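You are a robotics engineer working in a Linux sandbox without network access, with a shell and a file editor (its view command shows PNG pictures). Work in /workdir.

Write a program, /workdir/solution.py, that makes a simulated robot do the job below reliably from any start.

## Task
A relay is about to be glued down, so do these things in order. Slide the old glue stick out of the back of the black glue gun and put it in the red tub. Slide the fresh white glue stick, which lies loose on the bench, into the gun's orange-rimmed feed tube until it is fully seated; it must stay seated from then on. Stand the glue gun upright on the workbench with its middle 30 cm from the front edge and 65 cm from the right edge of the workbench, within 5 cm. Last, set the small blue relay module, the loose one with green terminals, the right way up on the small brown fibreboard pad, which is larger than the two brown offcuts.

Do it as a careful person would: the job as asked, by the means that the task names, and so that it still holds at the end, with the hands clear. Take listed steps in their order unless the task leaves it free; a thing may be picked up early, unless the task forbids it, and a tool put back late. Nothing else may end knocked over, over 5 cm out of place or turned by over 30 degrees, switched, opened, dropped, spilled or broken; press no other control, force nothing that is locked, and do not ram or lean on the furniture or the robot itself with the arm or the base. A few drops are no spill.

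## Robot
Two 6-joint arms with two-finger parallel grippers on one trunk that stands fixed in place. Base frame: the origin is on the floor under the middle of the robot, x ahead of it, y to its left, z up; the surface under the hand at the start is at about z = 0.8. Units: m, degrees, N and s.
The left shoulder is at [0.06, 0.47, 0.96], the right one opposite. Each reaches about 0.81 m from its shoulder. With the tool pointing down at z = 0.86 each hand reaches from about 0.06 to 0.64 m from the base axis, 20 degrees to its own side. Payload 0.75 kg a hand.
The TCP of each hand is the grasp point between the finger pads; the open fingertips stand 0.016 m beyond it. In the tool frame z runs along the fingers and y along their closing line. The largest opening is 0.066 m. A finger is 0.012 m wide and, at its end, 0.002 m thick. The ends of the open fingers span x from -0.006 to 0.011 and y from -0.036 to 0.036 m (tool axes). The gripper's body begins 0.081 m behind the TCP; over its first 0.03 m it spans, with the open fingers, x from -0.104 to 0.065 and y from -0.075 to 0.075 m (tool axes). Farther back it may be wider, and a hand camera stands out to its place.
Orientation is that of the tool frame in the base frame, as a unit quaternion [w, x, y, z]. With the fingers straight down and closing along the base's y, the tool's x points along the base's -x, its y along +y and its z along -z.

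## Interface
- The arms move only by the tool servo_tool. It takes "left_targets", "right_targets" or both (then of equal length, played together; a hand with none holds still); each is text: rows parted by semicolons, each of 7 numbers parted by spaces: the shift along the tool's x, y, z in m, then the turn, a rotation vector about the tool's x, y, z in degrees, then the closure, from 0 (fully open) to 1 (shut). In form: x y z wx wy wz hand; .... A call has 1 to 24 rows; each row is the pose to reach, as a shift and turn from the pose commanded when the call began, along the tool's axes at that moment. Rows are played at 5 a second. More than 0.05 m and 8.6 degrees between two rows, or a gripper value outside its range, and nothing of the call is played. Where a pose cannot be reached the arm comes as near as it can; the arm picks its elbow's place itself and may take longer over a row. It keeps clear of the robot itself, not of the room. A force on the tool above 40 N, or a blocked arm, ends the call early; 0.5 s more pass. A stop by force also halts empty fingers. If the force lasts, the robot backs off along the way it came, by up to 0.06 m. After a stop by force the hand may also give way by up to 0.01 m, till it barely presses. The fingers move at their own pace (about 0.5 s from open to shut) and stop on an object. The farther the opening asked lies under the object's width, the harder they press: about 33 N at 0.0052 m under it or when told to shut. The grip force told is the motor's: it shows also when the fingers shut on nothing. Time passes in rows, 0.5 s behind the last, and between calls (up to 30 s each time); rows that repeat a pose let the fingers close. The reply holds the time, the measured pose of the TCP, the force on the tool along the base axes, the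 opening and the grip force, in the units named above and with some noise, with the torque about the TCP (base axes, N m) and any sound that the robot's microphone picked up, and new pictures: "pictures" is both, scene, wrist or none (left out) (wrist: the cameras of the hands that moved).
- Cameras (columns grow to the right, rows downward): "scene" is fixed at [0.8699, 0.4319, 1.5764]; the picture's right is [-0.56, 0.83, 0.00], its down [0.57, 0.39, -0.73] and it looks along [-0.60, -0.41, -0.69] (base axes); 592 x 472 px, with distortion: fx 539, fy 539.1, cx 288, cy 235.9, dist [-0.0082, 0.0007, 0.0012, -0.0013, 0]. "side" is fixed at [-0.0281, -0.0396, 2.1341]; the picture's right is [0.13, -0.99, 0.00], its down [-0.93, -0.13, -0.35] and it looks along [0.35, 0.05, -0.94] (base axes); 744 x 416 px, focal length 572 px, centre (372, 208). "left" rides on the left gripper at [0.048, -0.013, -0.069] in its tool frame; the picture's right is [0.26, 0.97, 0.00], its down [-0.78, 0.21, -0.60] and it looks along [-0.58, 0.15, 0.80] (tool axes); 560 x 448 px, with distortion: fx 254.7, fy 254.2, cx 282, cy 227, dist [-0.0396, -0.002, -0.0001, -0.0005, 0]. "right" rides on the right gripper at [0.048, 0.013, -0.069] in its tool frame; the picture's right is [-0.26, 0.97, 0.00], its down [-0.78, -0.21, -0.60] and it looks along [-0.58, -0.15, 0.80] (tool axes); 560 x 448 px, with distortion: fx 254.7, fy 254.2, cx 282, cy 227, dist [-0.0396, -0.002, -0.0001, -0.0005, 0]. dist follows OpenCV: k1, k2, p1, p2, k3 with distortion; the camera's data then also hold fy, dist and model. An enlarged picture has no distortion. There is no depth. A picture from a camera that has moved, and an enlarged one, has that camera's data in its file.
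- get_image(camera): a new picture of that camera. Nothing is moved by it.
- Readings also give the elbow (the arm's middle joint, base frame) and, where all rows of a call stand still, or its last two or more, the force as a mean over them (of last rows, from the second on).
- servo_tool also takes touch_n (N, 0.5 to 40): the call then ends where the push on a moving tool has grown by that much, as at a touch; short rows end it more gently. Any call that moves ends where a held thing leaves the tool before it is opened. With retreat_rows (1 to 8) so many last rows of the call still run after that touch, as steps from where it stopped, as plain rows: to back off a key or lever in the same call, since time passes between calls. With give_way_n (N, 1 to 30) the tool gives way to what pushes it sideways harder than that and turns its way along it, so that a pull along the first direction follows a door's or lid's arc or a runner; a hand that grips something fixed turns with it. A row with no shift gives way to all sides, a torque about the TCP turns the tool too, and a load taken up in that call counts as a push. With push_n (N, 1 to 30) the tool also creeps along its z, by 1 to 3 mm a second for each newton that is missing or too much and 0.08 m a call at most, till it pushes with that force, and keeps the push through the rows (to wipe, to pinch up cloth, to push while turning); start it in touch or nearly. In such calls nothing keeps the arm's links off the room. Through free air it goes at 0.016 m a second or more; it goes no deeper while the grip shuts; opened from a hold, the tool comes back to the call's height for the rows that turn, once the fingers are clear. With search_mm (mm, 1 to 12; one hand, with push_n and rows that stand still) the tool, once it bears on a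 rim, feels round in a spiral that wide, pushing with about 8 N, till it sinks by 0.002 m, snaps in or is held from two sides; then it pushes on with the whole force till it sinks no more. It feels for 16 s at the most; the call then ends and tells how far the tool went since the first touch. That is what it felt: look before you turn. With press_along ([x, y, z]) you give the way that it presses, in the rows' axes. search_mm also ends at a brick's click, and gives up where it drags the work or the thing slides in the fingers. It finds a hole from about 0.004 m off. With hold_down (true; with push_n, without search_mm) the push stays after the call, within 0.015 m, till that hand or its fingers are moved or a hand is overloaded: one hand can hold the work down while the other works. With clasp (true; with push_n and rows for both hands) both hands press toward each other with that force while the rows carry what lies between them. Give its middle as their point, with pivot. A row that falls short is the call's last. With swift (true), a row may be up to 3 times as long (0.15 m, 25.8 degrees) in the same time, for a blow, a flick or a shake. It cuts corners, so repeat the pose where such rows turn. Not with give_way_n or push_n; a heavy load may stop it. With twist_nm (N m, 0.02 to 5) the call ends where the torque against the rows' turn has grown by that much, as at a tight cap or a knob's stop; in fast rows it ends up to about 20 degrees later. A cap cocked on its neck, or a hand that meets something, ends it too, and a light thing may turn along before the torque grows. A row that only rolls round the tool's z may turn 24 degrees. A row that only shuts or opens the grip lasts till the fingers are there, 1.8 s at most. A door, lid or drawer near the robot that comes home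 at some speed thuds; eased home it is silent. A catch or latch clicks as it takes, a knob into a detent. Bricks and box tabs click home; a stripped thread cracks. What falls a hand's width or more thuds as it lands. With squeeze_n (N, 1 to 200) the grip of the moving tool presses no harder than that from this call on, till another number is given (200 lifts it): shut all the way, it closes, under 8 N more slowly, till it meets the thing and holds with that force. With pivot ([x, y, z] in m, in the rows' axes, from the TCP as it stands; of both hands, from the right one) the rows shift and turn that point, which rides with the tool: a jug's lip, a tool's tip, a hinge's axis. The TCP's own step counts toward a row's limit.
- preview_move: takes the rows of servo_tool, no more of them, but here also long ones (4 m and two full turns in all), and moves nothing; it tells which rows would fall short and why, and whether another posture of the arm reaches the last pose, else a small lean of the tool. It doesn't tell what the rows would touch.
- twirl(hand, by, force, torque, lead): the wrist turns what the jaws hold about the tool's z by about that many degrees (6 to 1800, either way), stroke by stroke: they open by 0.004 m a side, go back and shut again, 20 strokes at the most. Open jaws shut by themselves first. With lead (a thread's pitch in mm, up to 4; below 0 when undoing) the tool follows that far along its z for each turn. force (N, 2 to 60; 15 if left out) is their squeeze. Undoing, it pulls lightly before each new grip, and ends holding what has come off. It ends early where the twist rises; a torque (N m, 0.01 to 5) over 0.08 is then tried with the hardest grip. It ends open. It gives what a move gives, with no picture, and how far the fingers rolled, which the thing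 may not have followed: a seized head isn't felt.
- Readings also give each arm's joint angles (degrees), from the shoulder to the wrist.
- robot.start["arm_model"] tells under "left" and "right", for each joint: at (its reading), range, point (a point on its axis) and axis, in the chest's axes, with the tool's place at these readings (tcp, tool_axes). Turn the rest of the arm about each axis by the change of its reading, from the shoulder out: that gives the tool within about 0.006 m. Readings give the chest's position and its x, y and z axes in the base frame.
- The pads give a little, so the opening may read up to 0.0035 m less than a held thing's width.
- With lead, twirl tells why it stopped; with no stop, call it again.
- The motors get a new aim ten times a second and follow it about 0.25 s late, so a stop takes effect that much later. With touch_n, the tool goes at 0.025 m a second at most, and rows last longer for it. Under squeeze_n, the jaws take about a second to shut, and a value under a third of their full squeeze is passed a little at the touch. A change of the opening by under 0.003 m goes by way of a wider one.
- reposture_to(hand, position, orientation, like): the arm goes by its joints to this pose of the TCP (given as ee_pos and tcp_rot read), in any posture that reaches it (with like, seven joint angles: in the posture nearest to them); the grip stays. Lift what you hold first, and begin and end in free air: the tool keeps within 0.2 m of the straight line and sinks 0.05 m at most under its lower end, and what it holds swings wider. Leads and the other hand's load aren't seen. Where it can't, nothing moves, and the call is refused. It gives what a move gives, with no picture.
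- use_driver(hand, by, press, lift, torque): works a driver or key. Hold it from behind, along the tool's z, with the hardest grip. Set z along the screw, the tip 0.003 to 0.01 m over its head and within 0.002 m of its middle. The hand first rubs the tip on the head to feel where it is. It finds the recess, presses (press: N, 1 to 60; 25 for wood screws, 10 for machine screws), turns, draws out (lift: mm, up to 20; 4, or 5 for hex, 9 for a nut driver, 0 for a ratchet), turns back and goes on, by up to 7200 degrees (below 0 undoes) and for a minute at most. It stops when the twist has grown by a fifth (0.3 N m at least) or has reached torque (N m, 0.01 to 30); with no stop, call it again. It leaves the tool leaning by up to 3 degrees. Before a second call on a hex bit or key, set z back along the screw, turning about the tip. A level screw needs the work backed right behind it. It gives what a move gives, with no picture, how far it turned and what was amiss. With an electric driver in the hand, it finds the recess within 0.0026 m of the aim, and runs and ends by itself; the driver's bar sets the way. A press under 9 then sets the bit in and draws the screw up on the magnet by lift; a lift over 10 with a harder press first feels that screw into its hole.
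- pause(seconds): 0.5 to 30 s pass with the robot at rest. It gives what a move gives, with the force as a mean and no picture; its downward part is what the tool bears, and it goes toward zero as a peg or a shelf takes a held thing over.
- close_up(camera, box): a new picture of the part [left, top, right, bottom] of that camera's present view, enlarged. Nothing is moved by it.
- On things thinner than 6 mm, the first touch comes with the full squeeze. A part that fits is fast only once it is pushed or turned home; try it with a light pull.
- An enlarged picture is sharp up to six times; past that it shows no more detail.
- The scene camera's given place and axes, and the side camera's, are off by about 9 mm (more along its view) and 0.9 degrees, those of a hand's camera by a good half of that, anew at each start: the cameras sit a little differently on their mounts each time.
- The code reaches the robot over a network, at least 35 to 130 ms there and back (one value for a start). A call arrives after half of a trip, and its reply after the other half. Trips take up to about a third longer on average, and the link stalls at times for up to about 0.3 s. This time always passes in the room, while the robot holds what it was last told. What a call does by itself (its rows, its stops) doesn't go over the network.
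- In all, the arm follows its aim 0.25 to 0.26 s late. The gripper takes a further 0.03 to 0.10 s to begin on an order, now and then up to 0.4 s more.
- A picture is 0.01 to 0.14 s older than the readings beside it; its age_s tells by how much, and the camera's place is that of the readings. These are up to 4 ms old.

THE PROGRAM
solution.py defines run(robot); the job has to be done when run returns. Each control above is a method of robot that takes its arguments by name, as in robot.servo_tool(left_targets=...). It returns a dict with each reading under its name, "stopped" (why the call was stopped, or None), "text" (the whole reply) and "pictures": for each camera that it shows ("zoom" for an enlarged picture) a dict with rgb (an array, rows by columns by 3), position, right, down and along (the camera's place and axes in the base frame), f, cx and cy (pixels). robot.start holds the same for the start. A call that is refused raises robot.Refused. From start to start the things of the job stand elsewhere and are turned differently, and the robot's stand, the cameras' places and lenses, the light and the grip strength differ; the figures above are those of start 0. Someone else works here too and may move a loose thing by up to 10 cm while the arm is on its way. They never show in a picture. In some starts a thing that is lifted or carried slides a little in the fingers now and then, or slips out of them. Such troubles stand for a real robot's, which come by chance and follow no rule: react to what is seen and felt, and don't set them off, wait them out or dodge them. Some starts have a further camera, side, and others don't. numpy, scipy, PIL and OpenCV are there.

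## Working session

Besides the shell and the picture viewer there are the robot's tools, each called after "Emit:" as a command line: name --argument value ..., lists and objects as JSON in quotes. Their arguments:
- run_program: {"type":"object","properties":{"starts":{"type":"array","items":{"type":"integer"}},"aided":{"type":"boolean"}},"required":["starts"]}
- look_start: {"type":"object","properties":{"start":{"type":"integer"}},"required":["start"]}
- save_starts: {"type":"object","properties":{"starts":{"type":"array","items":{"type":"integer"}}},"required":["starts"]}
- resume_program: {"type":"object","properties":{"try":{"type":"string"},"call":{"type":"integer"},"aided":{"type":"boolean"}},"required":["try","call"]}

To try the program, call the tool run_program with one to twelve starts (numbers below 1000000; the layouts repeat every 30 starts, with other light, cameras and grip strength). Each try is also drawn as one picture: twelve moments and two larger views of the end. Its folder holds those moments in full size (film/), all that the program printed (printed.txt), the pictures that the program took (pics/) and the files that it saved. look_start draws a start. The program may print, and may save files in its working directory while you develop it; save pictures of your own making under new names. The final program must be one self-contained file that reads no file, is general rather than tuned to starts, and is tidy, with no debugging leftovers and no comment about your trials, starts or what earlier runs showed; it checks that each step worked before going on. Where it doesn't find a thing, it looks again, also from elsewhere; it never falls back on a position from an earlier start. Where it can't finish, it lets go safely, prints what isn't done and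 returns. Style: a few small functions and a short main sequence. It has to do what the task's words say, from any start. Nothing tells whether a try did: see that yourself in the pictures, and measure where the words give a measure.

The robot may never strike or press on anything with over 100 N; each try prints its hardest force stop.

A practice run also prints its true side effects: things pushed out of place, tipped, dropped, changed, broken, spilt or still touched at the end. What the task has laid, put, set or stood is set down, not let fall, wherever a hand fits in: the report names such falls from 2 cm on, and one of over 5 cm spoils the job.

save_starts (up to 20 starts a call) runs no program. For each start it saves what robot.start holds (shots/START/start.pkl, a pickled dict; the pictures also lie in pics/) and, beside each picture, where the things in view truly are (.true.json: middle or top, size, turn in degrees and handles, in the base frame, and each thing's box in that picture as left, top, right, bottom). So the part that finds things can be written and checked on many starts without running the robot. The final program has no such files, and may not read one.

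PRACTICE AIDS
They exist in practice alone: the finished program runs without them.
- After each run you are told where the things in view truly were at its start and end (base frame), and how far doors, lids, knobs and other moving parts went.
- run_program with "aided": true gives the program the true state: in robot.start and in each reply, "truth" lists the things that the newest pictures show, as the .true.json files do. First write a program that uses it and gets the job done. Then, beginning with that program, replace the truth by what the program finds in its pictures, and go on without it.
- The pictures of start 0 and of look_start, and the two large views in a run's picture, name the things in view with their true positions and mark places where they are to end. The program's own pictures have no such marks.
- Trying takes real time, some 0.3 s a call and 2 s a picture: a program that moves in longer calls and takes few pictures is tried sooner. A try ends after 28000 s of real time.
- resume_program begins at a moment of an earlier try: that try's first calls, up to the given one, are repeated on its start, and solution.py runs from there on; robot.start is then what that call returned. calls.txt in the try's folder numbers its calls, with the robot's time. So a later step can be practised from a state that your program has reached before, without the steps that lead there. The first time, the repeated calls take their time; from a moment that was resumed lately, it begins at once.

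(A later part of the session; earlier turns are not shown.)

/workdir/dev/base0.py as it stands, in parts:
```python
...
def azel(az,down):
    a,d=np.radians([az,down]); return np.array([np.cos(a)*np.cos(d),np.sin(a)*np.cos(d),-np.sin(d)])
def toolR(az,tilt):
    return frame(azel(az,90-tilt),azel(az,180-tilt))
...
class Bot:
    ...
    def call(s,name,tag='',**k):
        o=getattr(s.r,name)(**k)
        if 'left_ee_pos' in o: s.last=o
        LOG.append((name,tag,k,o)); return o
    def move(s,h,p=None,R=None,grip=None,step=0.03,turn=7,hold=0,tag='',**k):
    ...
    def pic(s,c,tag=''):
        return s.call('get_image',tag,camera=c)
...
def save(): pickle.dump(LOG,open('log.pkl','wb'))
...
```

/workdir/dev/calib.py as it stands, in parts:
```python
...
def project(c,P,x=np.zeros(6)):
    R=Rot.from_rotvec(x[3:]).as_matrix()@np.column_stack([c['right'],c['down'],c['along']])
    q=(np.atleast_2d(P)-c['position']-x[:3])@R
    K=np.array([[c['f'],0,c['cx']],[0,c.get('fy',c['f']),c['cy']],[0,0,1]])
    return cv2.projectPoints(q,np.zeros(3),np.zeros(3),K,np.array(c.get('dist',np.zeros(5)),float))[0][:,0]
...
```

Emit:
run_program --starts '[0]' --aided true

```text
start 0: the program ran to its end; ended at 26 s after 24 calls; force stops 0; side effects: glue gun tipped; glue gun is still touched; picture: runs/004_start0/film.png
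truly, at the start (base frame, m): hot glue stick middle [0.621, 0.146, 0.904], turned 113.0 degrees; spent cell tub middle [0.355, -0.232, 0.82], turned 10.0 degrees; hot glue stick middle [0.468, 0.108, 0.804], turned -130.0 degrees; glue gun feed tube top [0.608, 0.175, 0.866], turned -96.0 degrees; glue gun middle [0.619, 0.151, 0.86], turned 113.0 degrees; workbench middle [0.67, 0.26, 0.4], turned -90.0 degrees; relay module middle [0.27, -0.076, 0.808], turned 162.0 degrees; fibreboard mounting pad middle [0.345, 0.289, 0.803], turned -96.0 degrees; fan test button middle [0.538, 0.298, 0.825], slid to -0.0 (shut 0.0, open 0.002); test button middle [0.566, -0.189, 0.823], slid to -0.0 (shut 0.0, open 0.002); cell tester middle [0.579, -0.16, 0.815], turned -90.0 degrees; speed dial middle [0.538, 0.355, 0.829], turned to 0.0 degrees (shut 0.0, open 240.0); glue gun trigger middle [0.618, 0.152, 0.839], turned to -0.0 degrees (shut 0.0, open 16.0); cap middle [0.365, -0.45, 0.929], turned -90.0 degrees; tester bay spring middle [0.605, -0.192, 0.822], slid to -0.0016 (shut -0.002, open 0.001); red motor wire middle [0.608, 0.293, 0.838]
truly, at the end (base frame, m): hot glue stick middle [0.368, 0.088, 0.804], turned 120.0 degrees; spent cell tub middle [0.355, -0.232, 0.82], turned 10.0 degrees; hot glue stick middle [0.464, 0.144, 0.804], turned -149.0 degrees; glue gun feed tube top [0.326, 0.183, 0.994], turned -148.0 degrees; glue gun middle [0.33, 0.17, 0.971], turned 110.0 degrees; workbench middle [0.67, 0.26, 0.4], turned -90.0 degrees; relay module middle [0.27, -0.076, 0.808], turned 162.0 degrees; fibreboard mounting pad middle [0.345, 0.289, 0.803], turned -96.0 degrees; glue gun trigger middle [0.323, 0.185, 0.958], turned to -0.0 degrees (shut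 0.0, open 16.0); cap middle [0.365, -0.45, 0.929], turned -90.0 degrees; bottle of rinse water middle [0.365, -0.45, 0.868], turned -90.0 degrees; fan test button middle [0.538, 0.298, 0.825], slid to -0.0 (shut 0.0, open 0.002); flux cleaning toothbrush middle [0.275, -0.5, 0.808], turned -82.0 degrees; speed dial middle [0.538, 0.355, 0.829], turned to 0.0 degrees (shut 0.0, open 240.0); lab beaker middle [0.38, -0.555, 0.847], turned -90.0 degrees; red motor wire middle [0.608, 0.293, 0.838]
truly, parts that move: fan test button slides from 0 (shut) to 2 (open) mm: -0 at the start, -0 to -0 on the way, -0 at the end; test button slides from 0 (shut) to 2 (open) mm: -0 at the start, -0 to -0 on the way, -0 at the end; speed dial turns from 0 (shut) to 240 (open) degrees: 0 at the start, 0 to 0 on the way, 0 at the end; glue gun trigger turns from 0 (shut) to 16 (open) degrees: -0 at the start, -0 to -0 on the way, -0 at the end; tester bay spring slides from -2 (shut) to 1 (open) mm: -1.6 at the start, -1.6 to -1.6 on the way, -1.6 at the end; front holder bay spring slides from -2 (shut) to 1 (open) mm: -0.1 at the start, -0.1 to -0.1 on the way, -0.1 at the end; back holder bay spring slides from -2 (shut) to 1 (open) mm: -0.1 at the start, -0.1 to -0.1 on the way, -0.1 at the end
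r5 right err mm [ 2.   2.1 -1.8] deg [-0.2  0.8 -0. ] F [11.8, 8.6, 6.3] w 0.0659 0.1 stop None
l1 left err mm [-3.2  0.8  1.5] deg [0.3 0.1 0.3] F [-17.8, 3.2, -2.7] w 0.0659 0.0 stop None
l2 left err mm [ 2.3 -0.6  2.5] deg [-0.5  0.1 -0.2] F [-11.0, 2.7, 3.9] w 0.0659 0.2 stop None
l2 left err mm [ 2.4 -0.1  0.6] deg [-0.3 -0.3 -0.1] F [4.9, -0.5, 3.9] w 0.0659 0.1 stop None
l3 left err mm [-2.9  0.6 -2.1] deg [ 0.2  0.6 -0.2] F [-17.6, 7.3, 2.6] w 0.0659 0.2 stop None
l3 left err mm [ 0.2 -0.2 -0.4] deg [ 0.1 -0.1  0.1] F [-17.5, 7.8, 3.6] w 0.0659 0.0 stop None
close left err mm [ 1.1 -1.1  0.1] deg [-0.1 -0.2  0.2] F [-15.3, 5.4, 3.7] w 0.0374 9.4 stop None
     hot glue stick [0.626, 0.147, 0.905] 116.0 51
     hot glue stick [0.468, 0.108, 0.804] -130.0 0
     glue gun feed tube [0.611, 0.176, 0.867] -97.0 None
     glue gun [0.621, 0.152, 0.86] 114.0 2
close left err mm [ 0.1 -0.1  0. ] deg [ 0.1 -0.1 -0. ] F [-7.0, 2.3, 4.2] w 0.0371 32.4 stop None
     hot glue stick [0.626, 0.147, 0.905] 116.0 51
     hot glue stick [0.468, 0.108, 0.804] -130.0 0
     glue gun feed tube [0.611, 0.176, 0.867] -97.0 None
     glue gun [0.621, 0.152, 0.86] 114.0 2
lift left err mm [ -3.7   0.9 -34.2] deg [1.2 2.5 0.3] F [1.0, -1.0, -11.6] w 0.0371 32.0 stop None
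     hot glue stick [0.621, 0.149, 0.911] 119.0 50
     hot glue stick [0.468, 0.108, 0.804] -130.0 0
     glue gun feed tube [0.605, 0.178, 0.873] -99.0 None
     glue gun [0.615, 0.153, 0.866] 113.0 4
carry left err mm [1.7 1.7 1.6] deg [ 0.7 -0.7 -0.2] F [18.8, -13.0, -5.9] w 0.0371 31.6 stop None
     hot glue stick [0.505, 0.009, 0.968] 115.0 52
     hot glue stick [0.468, 0.108, 0.804] -130.0 0
     glue gun feed tube [0.492, 0.038, 0.929] -97.0 None
     glue gun [0.502, 0.013, 0.923] 113.0 2
tilt left err mm [ 8.6  2.5 16.8] deg [-7.7 -4.8 -0.1] F [-8.1, 11.4, -3.9] w 0.0371 32.3 stop None
     hot glue stick [0.435, -0.002, 1.027] 114.0 11
     hot glue stick [0.468, 0.108, 0.804] -130.0 0
     glue gun feed tube [0.414, 0.043, 1.019] -134.0 None
     glue gun [0.42, 0.029, 0.997] 113.0 40
tilt left err mm [  1.7  -1.8 -16. ] deg [1.2 0.9 0.3] F [17.3, -21.2, 0.4] w 0.0367 30.8 stop None
     hot glue stick [0.368, 0.088, 0.804] 120.0 5
     hot glue stick [0.464, 0.144, 0.804] -149.0 142
     glue gun feed tube [0.326, 0.183, 0.994] -148.0 None
     glue gun [0.33, 0.17, 0.971] 110.0 47
```

View /workdir/runs/004_start0/film.png

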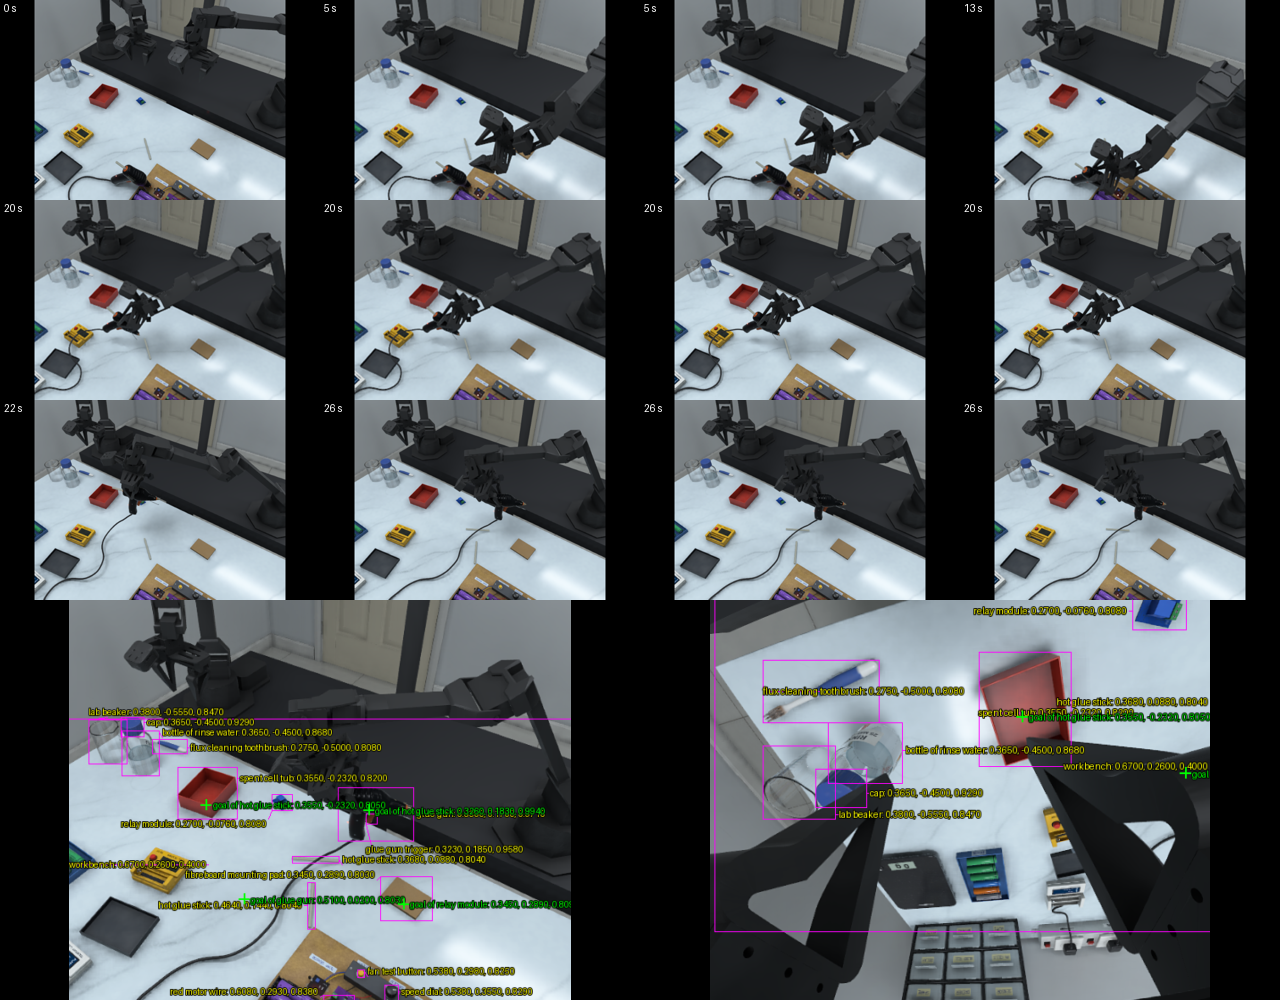

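```bash
cd /workdir; cat > dev/kin.py <<'E'
import numpy as np
from scipy.spatial.transform import Rotation as Rot
J6=[0,1,3,4,5,6]
class Kin:
    def __init__(s,start,h):
        m=start['arm_model'][h]
        s.at=np.radians(m['at'])[J6]; s.pt=np.array(m['point'])[J6]+[0,0,0.96]; s.ax=np.array(m['axis'])[J6]
        s.ax/=np.linalg.norm(s.ax,axis=1)[:,None]
        s.rng=np.radians(m['range'])[J6]
        s.p0=np.array(m['tcp'])+[0,0,0.96]; s.R0=Rot.from_matrix(np.array(m['tool_axes']).T).as_matrix()
    def fk(s,q):
        R=np.eye(3); t=np.zeros(3); A=[];P=[]
        Rs=Rot.from_rotvec(s.ax*(q-s.at)[:,None]).as_matrix()
        for a,p,Rj in zip(s.ax,s.pt,Rs):
            A.append(R@a); P.append(R@p+t)
            t=t+R@(p-Rj@p); R=R@Rj
        p=R@s.p0+t; A=np.array(A)
        s.A=A;s.P=np.array(P)
        return p,R@s.R0,np.vstack([np.cross(A,p-np.array(P)).T,A.T])
    def ik(s,p,R,q):
        q=np.array(q,float)
        for i in range(100):
            p1,R1,J=s.fk(q)
            e=np.r_[p-p1,Rot.from_matrix(R@R1.T).as_rotvec()]
            if np.abs(e).max()<1e-6: break
            d=np.linalg.solve(J.T@J+1e-5*np.eye(6),J.T@e)
            q=np.clip(q+d/max(1,np.abs(d).max()/0.3),*s.rng.T)
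        s.err=np.abs(e).max()
        return q
E
cat > dev/ana1.py <<'E'
import pickle,sys,glob
from kin import *
np.set_printoptions(suppress=True,linewidth=200,precision=2)
run=glob.glob(f'runs/{int(sys.argv[1]):03d}_*')[0]
st=pickle.load(open(f'shots/{int(run.split("start")[1])}/start.pkl','rb'))
L=pickle.load(open(run+'/log.pkl','rb'))
for h in('left','right'):
    K=Kin(st,h); pc,Rc=K.p0.copy(),K.R0.copy(); qp=K.at
    for name,tag,k,o in L:
        if h+'_targets' not in k: continue
        row=np.array(k[h+'_targets'].split(';')[-1].split(),float)
        pc=pc+Rc@row[:3]; Rc=Rc@Rot.from_rotvec(row[3:6],degrees=True).as_matrix()
        q=np.radians(o[h+'_joint angles'])[J6]
        qc=K.ik(pc,Rc,q); p,R,J=K.fk(q)
        tau=J.T@np.r_[o[h+'_wrist_force'],o[h+'_ft_torque']]
        print(h[0],tag,'dq',np.degrees(q-qp).round(1),'lag',np.degrees(qc-q),'tau',tau,'fk',np.abs(p-o[h+'_ee_pos']).max().round(4)); qp=q
E
python3 dev/ana1.py 3; python3 dev/ana1.py 4
```

```text
l l1 dq [ -38.    19.3   -0.1   50.1  -42.4 -125.4] lag [-0.09  0.74 -1.01 -0.05  0.32 -0.25] tau [ 2.05  0.67  4.25 -0.98  2.78 -0.07] fk 0.0005
l l2 dq [  1.1   8.6   3.3   8.1  -7.8 -12.7] lag [ 0.13  0.36  0.64  0.17 -0.54 -0.5 ] tau [-1.25 -2.66 -2.22  0.38 -0.31 -0.09] fk 0.0004
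l l2 dq [ 0.2  0.1  1.6  0.8 -0.7 -1.2] lag [ 0.18 -0.16  0.86 -0.17 -0.74  0.14] tau [-0.97 -2.29 -2.29  0.62 -0.36  0.02] fk 0.0004
r r1 dq [ -5.8   1.8  18.7 -31.3 -66.  -19.6] lag [-0.1   0.8   0.56 -0.81 -0.81  0.15] tau [ 0.32 -3.24 -3.04 -0.21 -0.88  0.08] fk 0.0002
r r2 dq [  0.1  20.9 -13.9 -27.2  -9.6  25.8] lag [ 0.25  0.81 -0.56 -2.06 -0.56  1.57] tau [-1.72 -2.43  2.26  0.2   2.18  0.04] fk 0.0004
r r2 dq [ 0.5  0.2 -1.  -1.6 -0.2  1.6] lag [ 0.15  0.48 -0.42 -0.72 -0.29  0.38] tau [-1.85 -2.    2.16  0.05  2.02 -0.08] fk 0.0007
r r2 dq [ 0.   0.1  0.   0.4  0.  -0.5] lag [ 0.09  0.01 -0.33  0.32 -0.02 -0.47] tau [-0.99 -0.68  0.76  0.03  0.91 -0.  ] fk 0.0007
r r3 dq [-10.7 -41.2  28.2  53.7  32.3 -56.4] lag [ 0.2  -1.06 -0.15 -0.34  0.65  0.34] tau [-0.1   0.8  -3.06 -0.18 -2.6  -0.02] fk 0.0009
r r4 dq [-14.6  54.9 -79.9  37.4  22.1 -57.5] lag [-0.52 -1.1   4.59  1.88 -2.04 -4.92] tau [ 1.43 -0.73  0.53  0.28  1.91 -0.08] fk 0.0005
r r5 dq [  6.2 -55.9  76.1 -30.9  12.   81.9] lag [-2.55  1.63 -1.7  -0.17 -1.1  -5.25] tau [-0.07 -0.46 -5.8   0.09 -4.16 -0.02] fk 0.0005
l l1 dq [ -37.7   19.5   -1.4   49.2  -41.9 -124.2] lag [-0.13  0.72 -0.83  0.28  0.15 -0.3 ] tau [ 2.36  0.    4.05 -0.79  3.02 -0.07] fk 0.0004
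l l2 dq [  3.4  12.5   1.2   9.3 -10.4 -12.3] lag [ 0.06  0.45 -0.24 -0.05 -0.3  -0.32] tau [ 1.73 -1.8   1.42 -0.22  1.98 -0.08] fk 0.0002
l l2 dq [ 0.   0.1  0.2  0.2 -0.5 -0.6] lag [ 0.24 -0.04  0.58 -0.33 -0.61 -0.01] tau [-0.83 -2.33 -2.45  0.76 -0.51  0.1 ] fk 0.0005
l l3 dq [ 3.2  6.2 -5.5 -0.7 -2.3  2.6] lag [ 0.17  0.14  0.09 -0.08 -0.93 -0.34] tau [ 1.69 -0.02  4.05 -0.67  3.22  0.05] fk 0.0006
l l3 dq [ 0.4  0.8 -1.2  0.  -0.7  0. ] lag [ 0.1   0.25 -0.03 -0.01 -0.79 -0.19] tau [ 1.49 -0.63  3.64 -0.72  3.15 -0.05] fk 0.0006
l close dq [ 0.   0.2 -0.2  0.  -0.4  0.2] lag [ 0.1   0.05  0.17 -0.01 -0.39 -0.39] tau [ 1.8  -1.08  2.7  -0.43  2.49 -0.01] fk 0.0008
l close dq [ 0.   0.   0.   0.1  0.  -0.1] lag [ 0.1   0.05  0.17 -0.11 -0.39 -0.29] tau [ 1.   -1.92  0.43 -0.08  1.21 -0.04] fk 0.0007
l lift dq [ 0.  -0.8 -1.  -4.3  2.7  5.8] lag [-0.09 -2.61 -0.61 -0.15  0.44  0.09] tau [-0.11  6.86  3.76 -1.05 -0.32  0.03] fk 0.0004
l carry dq [ 20.4 -11.5  10.5  -7.5 -15.8  17.4] lag [ 0.19 -2.59  0.08 -0.08 -0.32  0.09] tau [-2.55  3.74 -2.61 -0.04 -2.5  -0.05] fk 0.0005
l tilt dq [ 11.2  19.9 -65.  -45.   75.2  45.4] lag [ 1.66 -2.07  3.89 -1.96  4.68  1.12] tau [-0.45  0.95  1.87 -0.13  2.47 -0.07] fk 0.0001
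l tilt dq [  1.5 -16.9  42.8  -9.6  13.5  -0.7] lag [ 1.65  2.03 -9.8  -1.93  8.   -0.57] tau [ 0.45  0.39 -5.38 -0.08 -4.98  0.01] fk 0.0004
r r5 dq [-26.  -32.6  42.1   0.4  -9.5 -26. ] lag [ 0.1  -1.    0.68 -0.44 -0.4  -0.01] tau [ 0.05 -0.16 -4.62 -0.05 -2.47  0.  ] fk 0.0004
```

```bash
cd /workdir; cat > dev/e3.py <<'E'
def run(robot):
    b=Bot(robot)
    try:
        b.move('left',[0.3,0.35,1.05],toolR(0,0),tag='l')
        R=toolR(59,10)
        P=np.array([0.362,0.041,0.87])-0.04*azel(59,0)
        b.move('right',P+[0,0,0.05],R,tag='go')
        b.move('right',P,R,tag='go')
        for i in range(3):
            o=b.call('pause','pause',seconds=1); print('pause',o['right_ee_pos'],o['right_joint angles'])
        b.pic('right')
        for ax in(azel(59,0),azel(149,0),np.array([0,0,1.])):
            for sg in[1]*5+[-1]*10+[1]*5:
                d=R.T@ax*0.003*sg
                o=b.call('servo_tool','step',right_targets=f'{d[0]:.5f} {d[1]:.5f} {d[2]:.5f} 0 0 0 0',pictures='wrist')
        for az,t in[(59,0),(59,25),(59,45),(59,-15),(20,20),(-20,20),(59,10),(100,20),(140,20),(140,-10),(100,-10)]:
            R=toolR(az,t); Q=np.array([0.362,0.041,0.805])-0.07*(R@[-0.3,0,0.95])
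            b.move('right',Q,R,tag='post');b.move('right',Q,R,tag='post',hold=2,pictures='wrist')
    finally: save()
E
cat dev/base0.py dev/e3.py > solution.py
```

```text
(no output)
```

Emit:
run_program --starts '[27]' --aided true

```text
start 27: the program ran to its end; ended at 87 s after 89 calls; force stops 0; side effects: none; picture: runs/005_start27/film.png
truly, at the start (base frame, m): hot glue stick middle [0.621, 0.046, 0.904], turned 113.0 degrees; spent cell tub middle [0.36, -0.257, 0.82], turned 0.0 degrees; hot glue stick middle [0.373, -0.121, 0.804], turned 89.0 degrees; glue gun feed tube top [0.608, 0.075, 0.866], turned -96.0 degrees; glue gun middle [0.619, 0.051, 0.86], turned 113.0 degrees; workbench middle [0.67, 0.16, 0.4], turned -90.0 degrees; relay module middle [0.284, -0.153, 0.808], turned -95.0 degrees; fibreboard mounting pad middle [0.362, 0.041, 0.803], turned -78.0 degrees; fan test button middle [0.538, 0.198, 0.825], slid to -0.0 (shut 0.0, open 0.002); test button middle [0.566, -0.289, 0.823], slid to -0.0 (shut 0.0, open 0.002); cell tester middle [0.58, -0.26, 0.815], turned -90.0 degrees; speed dial middle [0.538, 0.255, 0.829], turned to 0.0 degrees (shut 0.0, open 240.0); tester bay spring middle [0.605, -0.292, 0.822], slid to -0.0016 (shut -0.002, open 0.001); glue gun trigger middle [0.618, 0.052, 0.839], turned to -0.0 degrees (shut 0.0, open 16.0); red motor wire middle [0.607, 0.193, 0.838]; charge switch middle [0.538, 0.305, 0.824], turned to -12.0 degrees (shut -12.0, open 12.0)
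truly, at the end (base frame, m): hot glue stick middle [0.621, 0.046, 0.904], turned 113.0 degrees; spent cell tub middle [0.36, -0.257, 0.82], turned 0.0 degrees; hot glue stick middle [0.373, -0.121, 0.804], turned 89.0 degrees; glue gun feed tube top [0.608, 0.075, 0.866], turned -96.0 degrees; glue gun middle [0.619, 0.051, 0.86], turned 113.0 degrees; workbench middle [0.67, 0.16, 0.4], turned -90.0 degrees; relay module middle [0.284, -0.153, 0.808], turned -95.0 degrees; fibreboard mounting pad middle [0.362, 0.041, 0.803], turned -78.0 degrees; fan test button middle [0.538, 0.198, 0.825], slid to -0.0 (shut 0.0, open 0.002); glue gun trigger middle [0.618, 0.052, 0.839], turned to -0.0 degrees (shut 0.0, open 16.0); lithium cell with the torn sleeve middle [0.626, 0.126, 0.814], turned 92.0 degrees; speed dial middle [0.538, 0.255, 0.829], turned to 0.0 degrees (shut 0.0, open 240.0); red motor wire middle [0.607, 0.193, 0.838]; purple lithium cell middle [0.646, 0.122, 0.814], turned -88.0 degrees; red battery wire middle [0.624, 0.185, 0.815]; battery board middle [0.59, 0.235, 0.822], turned -90.0 degrees
truly, parts that move: fan test button slides from 0 (shut) to 2 (open) mm: -0 at the start, -0 to -0 on the way, -0 at the end; test button slides from 0 (shut) to 2 (open) mm: -0 at the start, -0 to -0 on the way, -0 at the end; speed dial turns from 0 (shut) to 240 (open) degrees: 0 at the start, 0 to 0 on the way, 0 at the end; tester bay spring slides from -2 (shut) to 1 (open) mm: -1.6 at the start, -1.6 to -1.6 on the way, -1.6 at the end; glue gun trigger turns from 0 (shut) to 16 (open) degrees: -0 at the start, -0 to -0 on the way, -0 at the end; charge switch turns from -12 (shut) to 12 (open) degrees: -12 at the start, -12 to -12 on the way, -12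 at the end; load switch turns from -12 (shut) to 12 (open) degrees: -12 at the start, -12 to -12 on the way, -12 at the end
 right err mm [1.9 5.2 6.6] deg [ 0.7 -0.5 -0. ] F [3.1, 3.5, 5.7] w 0.0661 0.0 stop None
pause [0.343, 0.012, 0.8749] [59.6, 38.7, 0.0, 68.0, -0.2, 62.5, 0.7]
pause [0.3431, 0.0118, 0.8743] [59.6, 38.7, 0.0, 68.0, -0.2, 62.5, 0.7]
pause [0.3428, 0.0116, 0.8735] [59.6, 38.7, 0.0, 68.1, -0.2, 62.5, 0.7]
post right err mm [ 0.   1.9 10.5] deg [ 1.1 -0.8  0.2] F [-14.9, -25.3, -2.1] w 0.0661 0.1 stop None
post right err mm [-0.1  0.5  0.3] deg [-0.1  0.2 -0. ] F [-17.4, -27.5, -3.2] w 0.0661 0.1 stop None
post right err mm [  0.4  -1.9 -17.3] deg [-1.8  1.   0.2] F [10.6, 17.0, -5.6] w 0.0661 0.0 stop None
post right err mm [-0.2 -1.2  0.5] deg [ 0.4  0.  -0.3] F [11.2, 17.5, -4.2] w 0.0661 0.2 stop None
post right err mm [-0.2  1.3  1.6] deg [-0.1 -0.3  0.5] F [9.2, 14.0, -7.5] w 0.0661 0.1 stop None
post right err mm [ 0.4 -0.2  1.4] deg [ 0.2  0.  -0.3] F [7.1, 11.2, -10.4] w 0.0661 0.1 stop None
post right err mm [-5.3 -8.9  5.8] deg [ 9.5 -5.8 -0.4] F [-8.8, -14.8, 0.0] w 0.0661 0.1 stop None
post right err mm [-5.4 -8.4  8.1] deg [ 9.7 -6.  -0.4] F [-5.7, -8.9, 2.3] w 0.0661 0.0 stop None
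post right err mm [ -1.2  -4.2 -18.3] deg [-1.8  1.2  0.3] F [9.5, 22.7, -4.9] w 0.0661 0.1 stop None
post right err mm [ 0.3 -2.7 -2.7] deg [-0.6 -0.1 -0.1] F [4.2, 6.1, -7.0] w 0.0661 0.0 stop None
post right err mm [ 0.5  4.  21.8] deg [ 2.  -1.   0.3] F [-11.0, -31.4, -3.1] w 0.0661 0.0 stop None
post right err mm [-0.7  1.5  0.9] deg [ 0.  -0.1 -0.2] F [-12.4, -32.8, -1.4] w 0.0661 0.0 stop None
post right err mm [ -1.5  -2.  -19.9] deg [-1.3  0.7 -0.3] F [12.0, 20.2, -4.2] w 0.0661 0.1 stop None
post right err mm [-0.6 -1.5 -1.3] deg [-0.1  0.4  0.1] F [6.2, 11.6, -5.7] w 0.0661 0.1 stop None
post right err mm [1.3 1.5 8. ] deg [ 0.7 -0.3 -0. ] F [10.2, 13.5, -1.5] w 0.0661 0.1 stop None
post right err mm [1.4 0.3 7.1] deg [ 0.5 -0.4  0.1] F [6.0, 8.3, 1.3] w 0.0661 0.1 stop None
post right err mm [-2.4  0.8  6.4] deg [ 0.2 -0.1 -0.5] F [-21.8, -24.5, -1.6] w 0.0661 0.1 stop None
post right err mm [0.4 0.4 0.9] deg [-0.  -0.2  0.6] F [-23.6, -25.4, -1.8] w 0.0661 0.1 stop None
post right err mm [ 3.1 -3.1 -3.7] deg [1.5 1.8 0.3] F [-3.5, -6.8, 2.5] w 0.0661 0.0 stop None
post right err mm [ 2.3 -2.6 -4.5] deg [ 0.9  1.1 -0.1] F [1.4, 0.1, 0.7] w 0.0661 0.0 stop None
post right err mm [ 5.7 -2.9 -6.8] deg [ 0.6  0.9 36.8] F [-6.1, -13.0, -1.2] w 0.0661 0.1 stop None
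post right err mm [ 3.1 -3.  -0.6] deg [ 1.1  0.2 30.5] F [-3.7, -8.8, 2.7] w 0.0661 0.1 stop None
```

```bash
cd /workdir; cat > dev/ana2.py <<'E'
import pickle,sys,glob,cv2
from kin import *
from scipy.ndimage import map_coordinates
np.set_printoptions(suppress=True,linewidth=200,precision=1)
run=glob.glob(f'runs/{int(sys.argv[1]):03d}_*')[0]
st=pickle.load(open(f'shots/{int(run.split("start")[1])}/start.pkl','rb'))
L=pickle.load(open(run+'/log.pkl','rb'))
from calib import project
np.set_printoptions(suppress=True,linewidth=200,precision=1)
W=Rot.from_euler('z',-78,degrees=True).apply(np.array([[1,1,0],[1,-1,0],[-1,-1,0],[-1,1,0]])*[.04,.03,0])+[0.362,0.041,0.806]
def padpose(c):
    im=c['rgb'].astype(np.float32); g=cv2.GaussianBlur(im[...,0]-im[...,2],(0,0),1)
    m=(g>15).astype(np.uint8); n,lab=cv2.connectedComponents(m)
    u=project(c,W.mean(0))[0].astype(int); l=lab[np.clip(u[1],0,447),u[0]]
    if l==0: return None
    ct=max(cv2.findContours((lab==l).astype(np.uint8),0,1)[0],key=len)[:,0].astype(float)
    K=np.array([[c['f'],0,c['cx']],[0,c['fy'],c['cy']],[0,0,1]])
    bright=cv2.dilate(im[...,2],np.ones((7,7)))
    ct=ct[(ct[:,1]>2)&(bright[ct[:,1].astype(int),ct[:,0].astype(int)]>120)]
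    gy,gx=np.gradient(g); nrm=np.stack([gx,gy],-1)[ct[:,1].astype(int),ct[:,0].astype(int)]; nrm/=np.linalg.norm(nrm,axis=1)[:,None]+1e-9
    t=np.linspace(-3,3,25); S=ct[:,None]+nrm[:,None]*t[None,:,None]
    pr=np.abs(np.gradient(map_coordinates(g,[S[...,1],S[...,0]],order=1),axis=1))**2
    ct=ct+nrm*((pr*t).sum(1)/pr.sum(1))[:,None]
    r=np.c_[cv2.undistortPoints(ct[:,None],K,c['dist'])[:,0],np.ones(len(ct))]@np.array([c['right'],c['down'],c['along']])
    Rp=Rot.from_euler('z',-78,degrees=True).as_matrix()
    from scipy.optimize import least_squares
    def res(x):
        d=Rot.from_rotvec(x[3:]).apply(r); o=c['position']+x[:3]; s=(0.806-o[2])/d[:,2]
        P=(o+d*s[:,None]-W.mean(0))@Rp
        return (np.abs(P[:,:2])-[.04,.03]).max(1)/s*255
    s=least_squares(res,np.zeros(6),loss='soft_l1'); s=least_squares(res,s.x,loss='cauchy',f_scale=0.5)
    return s.x,np.median(np.abs(s.fun))
h='right'
K=Kin(st,h); pc,Rc=K.p0.copy(),K.R0.copy(); qp=K.at
B=Rot.from_euler('z',59,degrees=True).as_matrix(); p00=None
for name,tag,k,o in L:
    if h+'_targets' not in k: continue
    row=np.array(k[h+'_targets'].split(';')[-1].split(),float)
    pc=pc+Rc@row[:3]; Rc=Rc@Rot.from_rotvec(row[3:6],degrees=True).as_matrix()
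    q=np.radians(o[h+'_joint angles'])[J6]
    if 'right' not in o['pictures']: continue
    qc=K.ik(pc,Rc,q); p=np.array(o[h+'_ee_pos'])
    if p00 is None: p00=pc.copy()
    c=o['pictures']['right']; r=padpose(c)
    if r is None: continue
    x,e=r; v=p-c['position']; dt=x[:3]+Rot.from_rotvec(x[3:]).apply(v)-v
    print(tag,'cmd',((pc-p00)@B*1000).round(0),'read',(p-p00)@B*1000,'lag',np.degrees(qc-q),'true-read',dt@B*1000,np.degrees(x[3:])@B,round(e,2))
E
python3 dev/ana2.py 5
```

```text
step cmd [0. 0. 0.] read [-1.7 -1.3  2.2] lag [-0.   0.5 -0.4  0.3 -0.  -0.5] true-read [ 5.   6.1 -3.2] [-5.3 -0.5  4.5] 0.05
step cmd [3. 0. 0.] read [ 1.6 -1.1  2.2] lag [-0.   0.4 -0.3  0.3 -0.1 -0.4] true-read [ 5.1  5.9 -3.3] [-5.2 -0.5  4.6] 0.05
step cmd [6. 0. 0.] read [ 3.8 -1.   2.2] lag [-0.   0.6 -0.6  0.3 -0.1 -0.4] true-read [ 5.2  5.9 -3.1] [-5.1 -0.5  4.5] 0.05
step cmd [9. 0. 0.] read [ 7.4 -0.9  2.1] lag [-0.   0.5 -0.5  0.3 -0.1 -0.4] true-read [ 5.2  5.6 -3. ] [-5.1 -0.5  4.6] 0.05
step cmd [12.  0.  0.] read [ 9.9 -0.8  1.5] lag [-0.   0.5 -0.6  0.3  0.  -0.4] true-read [ 5.3  5.3 -3.2] [-5.  -0.5  4.5] 0.04
step cmd [9. 0. 0.] read [ 9.5 -1.   0.1] lag [-0.  -0.3  0.7  0.3 -0.7 -0.4] true-read [ 5.4  5.1 -3. ] [-4.8 -0.4  4.6] 0.05
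step cmd [6. 0. 0.] read [ 6.2 -1.  -5.8] lag [-0.  -1.   0.8  0.3 -0.6 -0.4] true-read [ 5.4  5.5 -3.3] [-5.  -0.5  4.6] 0.05
step cmd [3. 0. 0.] read [  1.2  -1.2 -13.5] lag [-0.  -1.7  0.6  0.3 -0.5 -0.4] true-read [ 5.3  6.7 -3.1] [-5.6 -0.5  4.4] 0.07
step cmd [0. 0. 0.] read [ -1.9  -1.1 -17.7] lag [-0.  -2.3  0.9  0.3 -0.6 -0.4] true-read [ 5.9  5.6 -3.3] [-5.  -0.5  4.7] 0.07
step cmd [-3. -0. -0.] read [ -4.6  -1.1 -16.9] lag [-0.  -2.1  0.8  0.3 -0.7 -0.4] true-read [ 5.7  5.1 -3.9] [-4.8 -0.4  4.9] 0.06
step cmd [-6. -0. -0.] read [ -7.5  -1.2 -16.7] lag [-0.  -2.2  1.   0.3 -0.7 -0.4] true-read [ 5.8  5.1 -4.1] [-4.9 -0.4  4.9] 0.07
step cmd [-9. -0. -0.] read [-10.3  -1.2 -16.6] lag [-0.  -2.3  1.   0.3 -0.7 -0.4] true-read [ 6.3  4.7 -3.6] [-4.6 -0.3  5.2] 0.07
step cmd [-12.  -0.  -0.] read [-12.9  -1.1 -16.4] lag [-0.  -2.2  1.   0.3 -0.7 -0.3] true-read [ 7.   2.9 -4.5] [-3.7 -0.5  5.7] 0.1
step cmd [-15.  -0.  -0.] read [-15.9  -1.2 -15.9] lag [-0.  -2.3  1.1  0.3 -0.8 -0.3] true-read [ 6.9  3.2 -4.8] [-3.9 -0.6  5.6] 0.09
step cmd [-18.  -0.  -0.] read [-18.8  -1.1 -16.4] lag [-0.  -2.3  1.1  0.3 -0.8 -0.2] true-read [ 7.1  2.9 -4.7] [-3.9 -0.5  5.8] 0.09
step cmd [-15.  -0.  -0.] read [-18.5  -1.  -15.6] lag [-0.  -1.6  0.   0.3 -0.3 -0.3] true-read [ 6.8  3.6 -4.3] [-4.1 -0.4  5.6] 0.08
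step cmd [-12.  -0.  -0.] read [-15.2  -0.9 -10.7] lag [-0.  -1.  -0.2  0.3 -0.2 -0.3] true-read [ 6.7  3.2 -5.1] [-3.9 -0.3  5.7] 0.11
step cmd [-9. -0. -0.] read [-11.3  -1.1  -5. ] lag [-0.  -0.4 -0.2  0.3 -0.2 -0.4] true-read [ 6.4  3.6 -4.2] [-4.1 -0.4  5.3] 0.08
step cmd [-6. -0. -0.] read [-6.9 -0.9  1.4] lag [-0.   0.2 -0.1  0.3 -0.2 -0.4] true-read [ 5.7  5.3 -3.6] [-4.9 -0.4  4.8] 0.06
step cmd [-3. -0. -0.] read [-3.7 -0.9  2.4] lag [-0.   0.3  0.   0.3 -0.3 -0.4] true-read [ 5.8  5.7 -3.4] [-5.1 -0.4  4.7] 0.05
step cmd [-3.  3. -0.] read [-3.3  1.5  2.1] lag [ 0.1  0.2  0.1  0.2 -0.3  0. ] true-read [ 6.3  3.6 -3.6] [-4.2 -0.4  5. ] 0.1
step cmd [-3.  6. -0.] read [-3.2  4.1  2.3] lag [ 0.1  0.2  0.1  0.2 -0.4  0.1] true-read [ 5.6  4.6 -3.5] [-4.7 -0.5  4.9] 0.06
step cmd [-3.  9.  0.] read [-3.2  7.2  2.3] lag [ 0.2  0.2  0.1  0.1 -0.4  0. ] true-read [ 6.2  3.8 -3.3] [-4.  -0.2  5. ] 0.12
step cmd [-3. 12.  0.] read [-2.8 10.5  3. ] lag [ 0.1  0.2  0.3  0.1 -0.4 -0. ] true-read [ 6.3  3.8 -3.1] [-4.1 -0.2  5. ] 0.1
step cmd [-3. 15.  0.] read [-2.9 14.   3. ] lag [ 0.1  0.1  0.3  0.1 -0.4 -0.1] true-read [ 5.7  4.3 -2.8] [-4.3 -0.3  4.9] 0.1
step cmd [-3. 12.  0.] read [-2.8 13.3  2.6] lag [-0.2  0.1  0.4  0.1 -0.4 -0.4] true-read [ 5.4  4.9 -2.8] [-4.6 -0.5  4.8] 0.08
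step cmd [-3.  9.  0.] read [-2.8  9.3  2.2] lag [-0.1 -0.   0.4  0.2 -0.5 -0.4] true-read [ 6.2  3.7 -3.1] [-3.8 -0.2  5.1] 0.13
step cmd [-3.  6. -0.] read [-2.6  6.1  2. ] lag [-0.1 -0.   0.5  0.3 -0.5 -0.3] true-read [ 6.1  4.4 -3.2] [-4.1 -0.3  4.9] 0.1
step cmd [-3.  3. -0.] read [-2.3  2.6  1.9] lag [-0.1 -0.   0.5  0.3 -0.5 -0.3] true-read [ 6.4  4.1 -3.2] [-4.2 -0.3  5. ] 0.1
step cmd [-3. -0. -0.] read [-2.2 -0.3  2.1] lag [-0.  -0.   0.5  0.3 -0.5 -0.4] true-read [ 5.2  6.6 -3.2] [-5.4 -0.5  4.5] 0.05
step cmd [-3. -3. -0.] read [-2.1 -3.   1.8] lag [-0.  -0.   0.5  0.4 -0.5 -0.4] true-read [ 5.7  5.3 -3.4] [-4.8 -0.4  4.8] 0.05
step cmd [-3. -6. -0.] read [-1.9 -5.8  1.9] lag [-0.1 -0.   0.5  0.3 -0.5 -0.4] true-read [ 5.4  6.6 -3.3] [-5.3 -0.4  4.5] 0.05
step cmd [-3. -9. -0.] read [-1.9 -8.6  1.8] lag [-0.1 -0.1  0.5  0.3 -0.6 -0.4] true-read [ 6.1  5.1 -3.7] [-4.8 -0.3  4.8] 0.05
step cmd [ -3. -12.  -0.] read [ -2.2 -12.4   1.6] lag [-0.  -0.1  0.5  0.4 -0.6 -0.4] true-read [ 5.7  7.1 -3.1] [-5.7 -0.3  4.3] 0.05
step cmd [ -3. -15.  -0.] read [ -2.2 -15.4   1.4] lag [-0.1 -0.1  0.5  0.4 -0.6 -0.3] true-read [ 5.6  7.4 -3. ] [-5.9 -0.3  4.2] 0.05
step cmd [ -3. -12.  -0.] read [ -2.3 -15.2   1.3] lag [ 0.3 -0.1  0.5  0.3 -0.5  0. ] true-read [ 5.6  6.9 -2.9] [-5.9 -0.2  4.2] 0.05
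step cmd [-3. -9. -0.] read [ -2.4 -12.    1.1] lag [ 0.3 -0.1  0.5  0.2 -0.5  0.2] true-read [ 5.7  7.4 -3.1] [-6.1 -0.3  4.1] 0.05
step cmd [-3. -6. -0.] read [-2.3 -8.1  0.9] lag [ 0.2 -0.1  0.5  0.1 -0.5  0. ] true-read [ 5.3  7.1 -3.3] [-6.  -0.4  4.2] 0.06
step cmd [-3. -3. -0.] read [-2.5 -4.1  1.1] lag [ 0.2 -0.1  0.4  0.1 -0.5 -0. ] true-read [ 5.4  5.9 -3.4] [-5.5 -0.4  4.4] 0.06
step cmd [-3. -0. -0.] read [-2.4 -1.7  0.9] lag [ 0.2 -0.1  0.4  0.1 -0.5 -0.1] true-read [ 5.1  6.9 -3.2] [-5.9 -0.5  4.3] 0.06
step cmd [-3. -0.  3.] read [-3.1 -1.1  0.6] lag [ 0.1 -0.4  0.2  0.1 -0.2 -0.1] true-read [ 5.4  6.6 -3.3] [-5.6 -0.5  4.4] 0.07
step cmd [-3. -0.  6.] read [-4.3 -1.   0.6] lag [ 0.1 -0.6  0.1  0.1 -0.1 -0.1] true-read [ 5.8  5.8 -3.5] [-5.2 -0.5  4.6] 0.06
step cmd [-3. -0.  9.] read [-5.2 -1.1  1. ] lag [ 0.1 -0.7 -0.1  0.1 -0.2 -0.1] true-read [ 6.4  3.4 -3.7] [-4.  -0.4  5.2] 0.08
step cmd [-3. -0. 12.] read [-6.1 -1.   1.5] lag [ 0.1 -0.9 -0.2  0.1 -0.1 -0.1] true-read [ 5.3  5.6 -3.5] [-5.3 -0.5  4.6] 0.05
step cmd [-3. -0. 15.] read [-6.1 -1.   3.1] lag [ 0.1 -1.1 -0.2  0.1 -0.2 -0.1] true-read [ 6.4  3.3 -4. ] [-4.1 -0.4  5. ] 0.1
step cmd [-3. -0. 12.] read [-5.9 -1.   3.4] lag [ 0.1 -0.9  0.1  0.1 -0.6 -0.1] true-read [ 5.4  5.7 -3.4] [-5.4 -0.5  4.5] 0.05
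step cmd [-3. -0.  9.] read [-4.6 -1.   3.5] lag [ 0.1 -0.7  0.3  0.1 -0.7 -0.1] true-read [ 5.1  6.  -3.3] [-5.4 -0.4  4.5] 0.05
step cmd [-3. -0.  6.] read [-3.5 -1.   3.7] lag [ 0.1 -0.6  0.6  0.1 -0.8 -0.1] true-read [ 5.1  6.1 -3.6] [-5.4 -0.5  4.5] 0.05
step cmd [-3. -0.  3.] read [-2.1 -0.7  4.1] lag [ 0.1 -0.4  0.8  0.1 -0.8 -0.1] true-read [ 6.   4.6 -3.4] [-4.5 -0.4  4.8] 0.08
step cmd [-3. -0. -0.] read [-1.8 -1.   2.1] lag [ 0.1 -0.1  0.7  0.1 -0.7 -0.1] true-read [ 6.5  3.6 -3.8] [-4.  -0.3  5.1] 0.1
step cmd [-3. -0. -3.] read [-1.1 -0.8  1.9] lag [ 0.1  0.1  0.9  0.1 -0.7 -0.1] true-read [ 5.4  6.3 -3.2] [-5.4 -0.5  4.5] 0.06
step cmd [-3. -0. -6.] read [-0.3 -0.7  1.4] lag [ 0.1  0.3  1.   0.1 -0.7 -0.1] true-read [ 6.4  3.8 -3.6] [-4.  -0.2  5.1] 0.11
step cmd [-3.  0. -9.] read [-0.1 -0.6 -0.9] lag [ 0.1  0.3  1.   0.1 -0.9 -0.1] true-read [ 5.3  5.9 -3.3] [-5.2 -0.5  4.7] 0.05
step cmd [ -3.   0. -12.] read [-0.1 -0.6 -4. ] lag [ 0.1  0.3  1.   0.1 -0.8 -0.1] true-read [ 5.2  6.4 -3. ] [-5.4 -0.5  4.6] 0.06
step cmd [ -3.   0. -15.] read [-0.5 -0.6 -7. ] lag [-0.   0.3  0.9  0.1 -0.8 -0.1] true-read [ 5.4  6.5 -3.2] [-5.3 -0.5  4.6] 0.06
step cmd [ -3.   0. -12.] read [-0.6 -0.6 -7.3] lag [-0.   0.1  0.7  0.1 -0.3 -0.1] true-read [ 5.3  6.5 -3.4] [-5.4 -0.5  4.6] 0.07
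step cmd [-3.  0. -9.] read [-2.  -0.8 -7.9] lag [-0.  -0.1  0.5  0.1 -0.4 -0.1] true-read [ 6.4  4.  -3.8] [-3.9 -0.4  5.3] 0.13
step cmd [-3. -0. -6.] read [-3.2 -0.6 -8.3] lag [-0.  -0.3  0.3  0.1 -0.2 -0.1] true-read [ 6.1  4.8 -3.6] [-4.5 -0.4  5. ] 0.08
step cmd [-3. -0. -3.] read [-4.7 -0.6 -8.5] lag [ 0.1 -0.5  0.1  0.1 -0.3 -0.1] true-read [ 6.6  3.7 -3.9] [-4.  -0.3  5.3] 0.13
step cmd [-3. -0. -0.] read [-5.3 -0.7 -8.4] lag [ 0.1 -0.7 -0.2  0.1 -0.1 -0.1] true-read [ 6.5  3.4 -4.1] [-3.9 -0.4  5.3] 0.12
post cmd [12. -3.  2.] read [11.8 -2.3  3.7] lag [-0.1  0.1  0.2  0.2 -0.3 -0. ] true-read [ 5.6  2.8 -3.4] [-4.4 -0.2  3.6] 0.07
post cmd [-14.  -2.   4.] read [-15.8  -3.1 -11.2] lag [ 0.1 -1.7  0.3 -0.1 -0.3  0.2] true-read [ 8.6  8.  -4.4] [-3.3 -0.4  7.1] 0.12
post cmd [-28.  -2. -18.] read [-29.4  -3.  -29.5] lag [ 0.1 -1.3  0.4  0.2 -0.4  0.1] true-read [18.  15.7 -4.6] [-2.6 -0.   8.8] 0.28
post cmd [39. -2. 12.] read [19.4 -2.3 14.7] lag [-0.1 -3.4  4.5  0.3 13.9 -0.6] true-read [ 3.6  3.4 -3.8] [-4.  -0.1  2. ] 0.07
post cmd [22. 25. 14.] read [ -2.7  22.4 -10.5] lag [ -1.2  27.5 -59.    6.3  47.8 -14.5] true-read [8.4 6.6 1.9] [-4.9 -1.1  5.4] 0.07
post cmd [ 37.  41. -11.] read [25.2 40.4 -6.9] lag [ -1.5  12.3 -34.3   3.8  33.  -11.8] true-read [8.8 1.5 3.1] [-5.7 -0.9  3.3] 0.06
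post cmd [25. -3. 21.] read [-1.4 -2.9 -2.6] lag [ -0.2  29.7 -64.8   0.5  52.2  -0.5] true-read [ 6.2  3.9 -4. ] [-4.1 -0.3  5.1] 0.12
post cmd [ 21. -30.   9.] read [  1.4 -31.6  -0.7] lag [  1.2  31.8 -70.1  -4.5  54.6  15.3] true-read [ 0.9  8.  -7. ] [-5.1  0.9  4.9] 0.06
post cmd [ 40. -46. -13.] read [ 26.3 -44.7  -6.9] lag [  1.1  11.5 -32.8  -2.8  32.5  10.2] true-read [-19.    4.3 -15.9] [-2.8 -8.4 -4. ] 0.05
post cmd [51. -8.  1.] read [ 29.9 -15.    1.5] lag [ 1.2 -6.3  7.6 -0.9 13.9 -1.1] true-read [ 0.5  5.3 -0. ] [-5.2  0.2  2. ] 0.05
post cmd [53.  4. 11.] read [ 24.6 -12.8   5.4] lag [ 0.  -4.5  4.4  5.2 16.2 67.1] true-read [ 0.5  5.4 -1.4] [-5.2  0.4  2. ] 0.04
```

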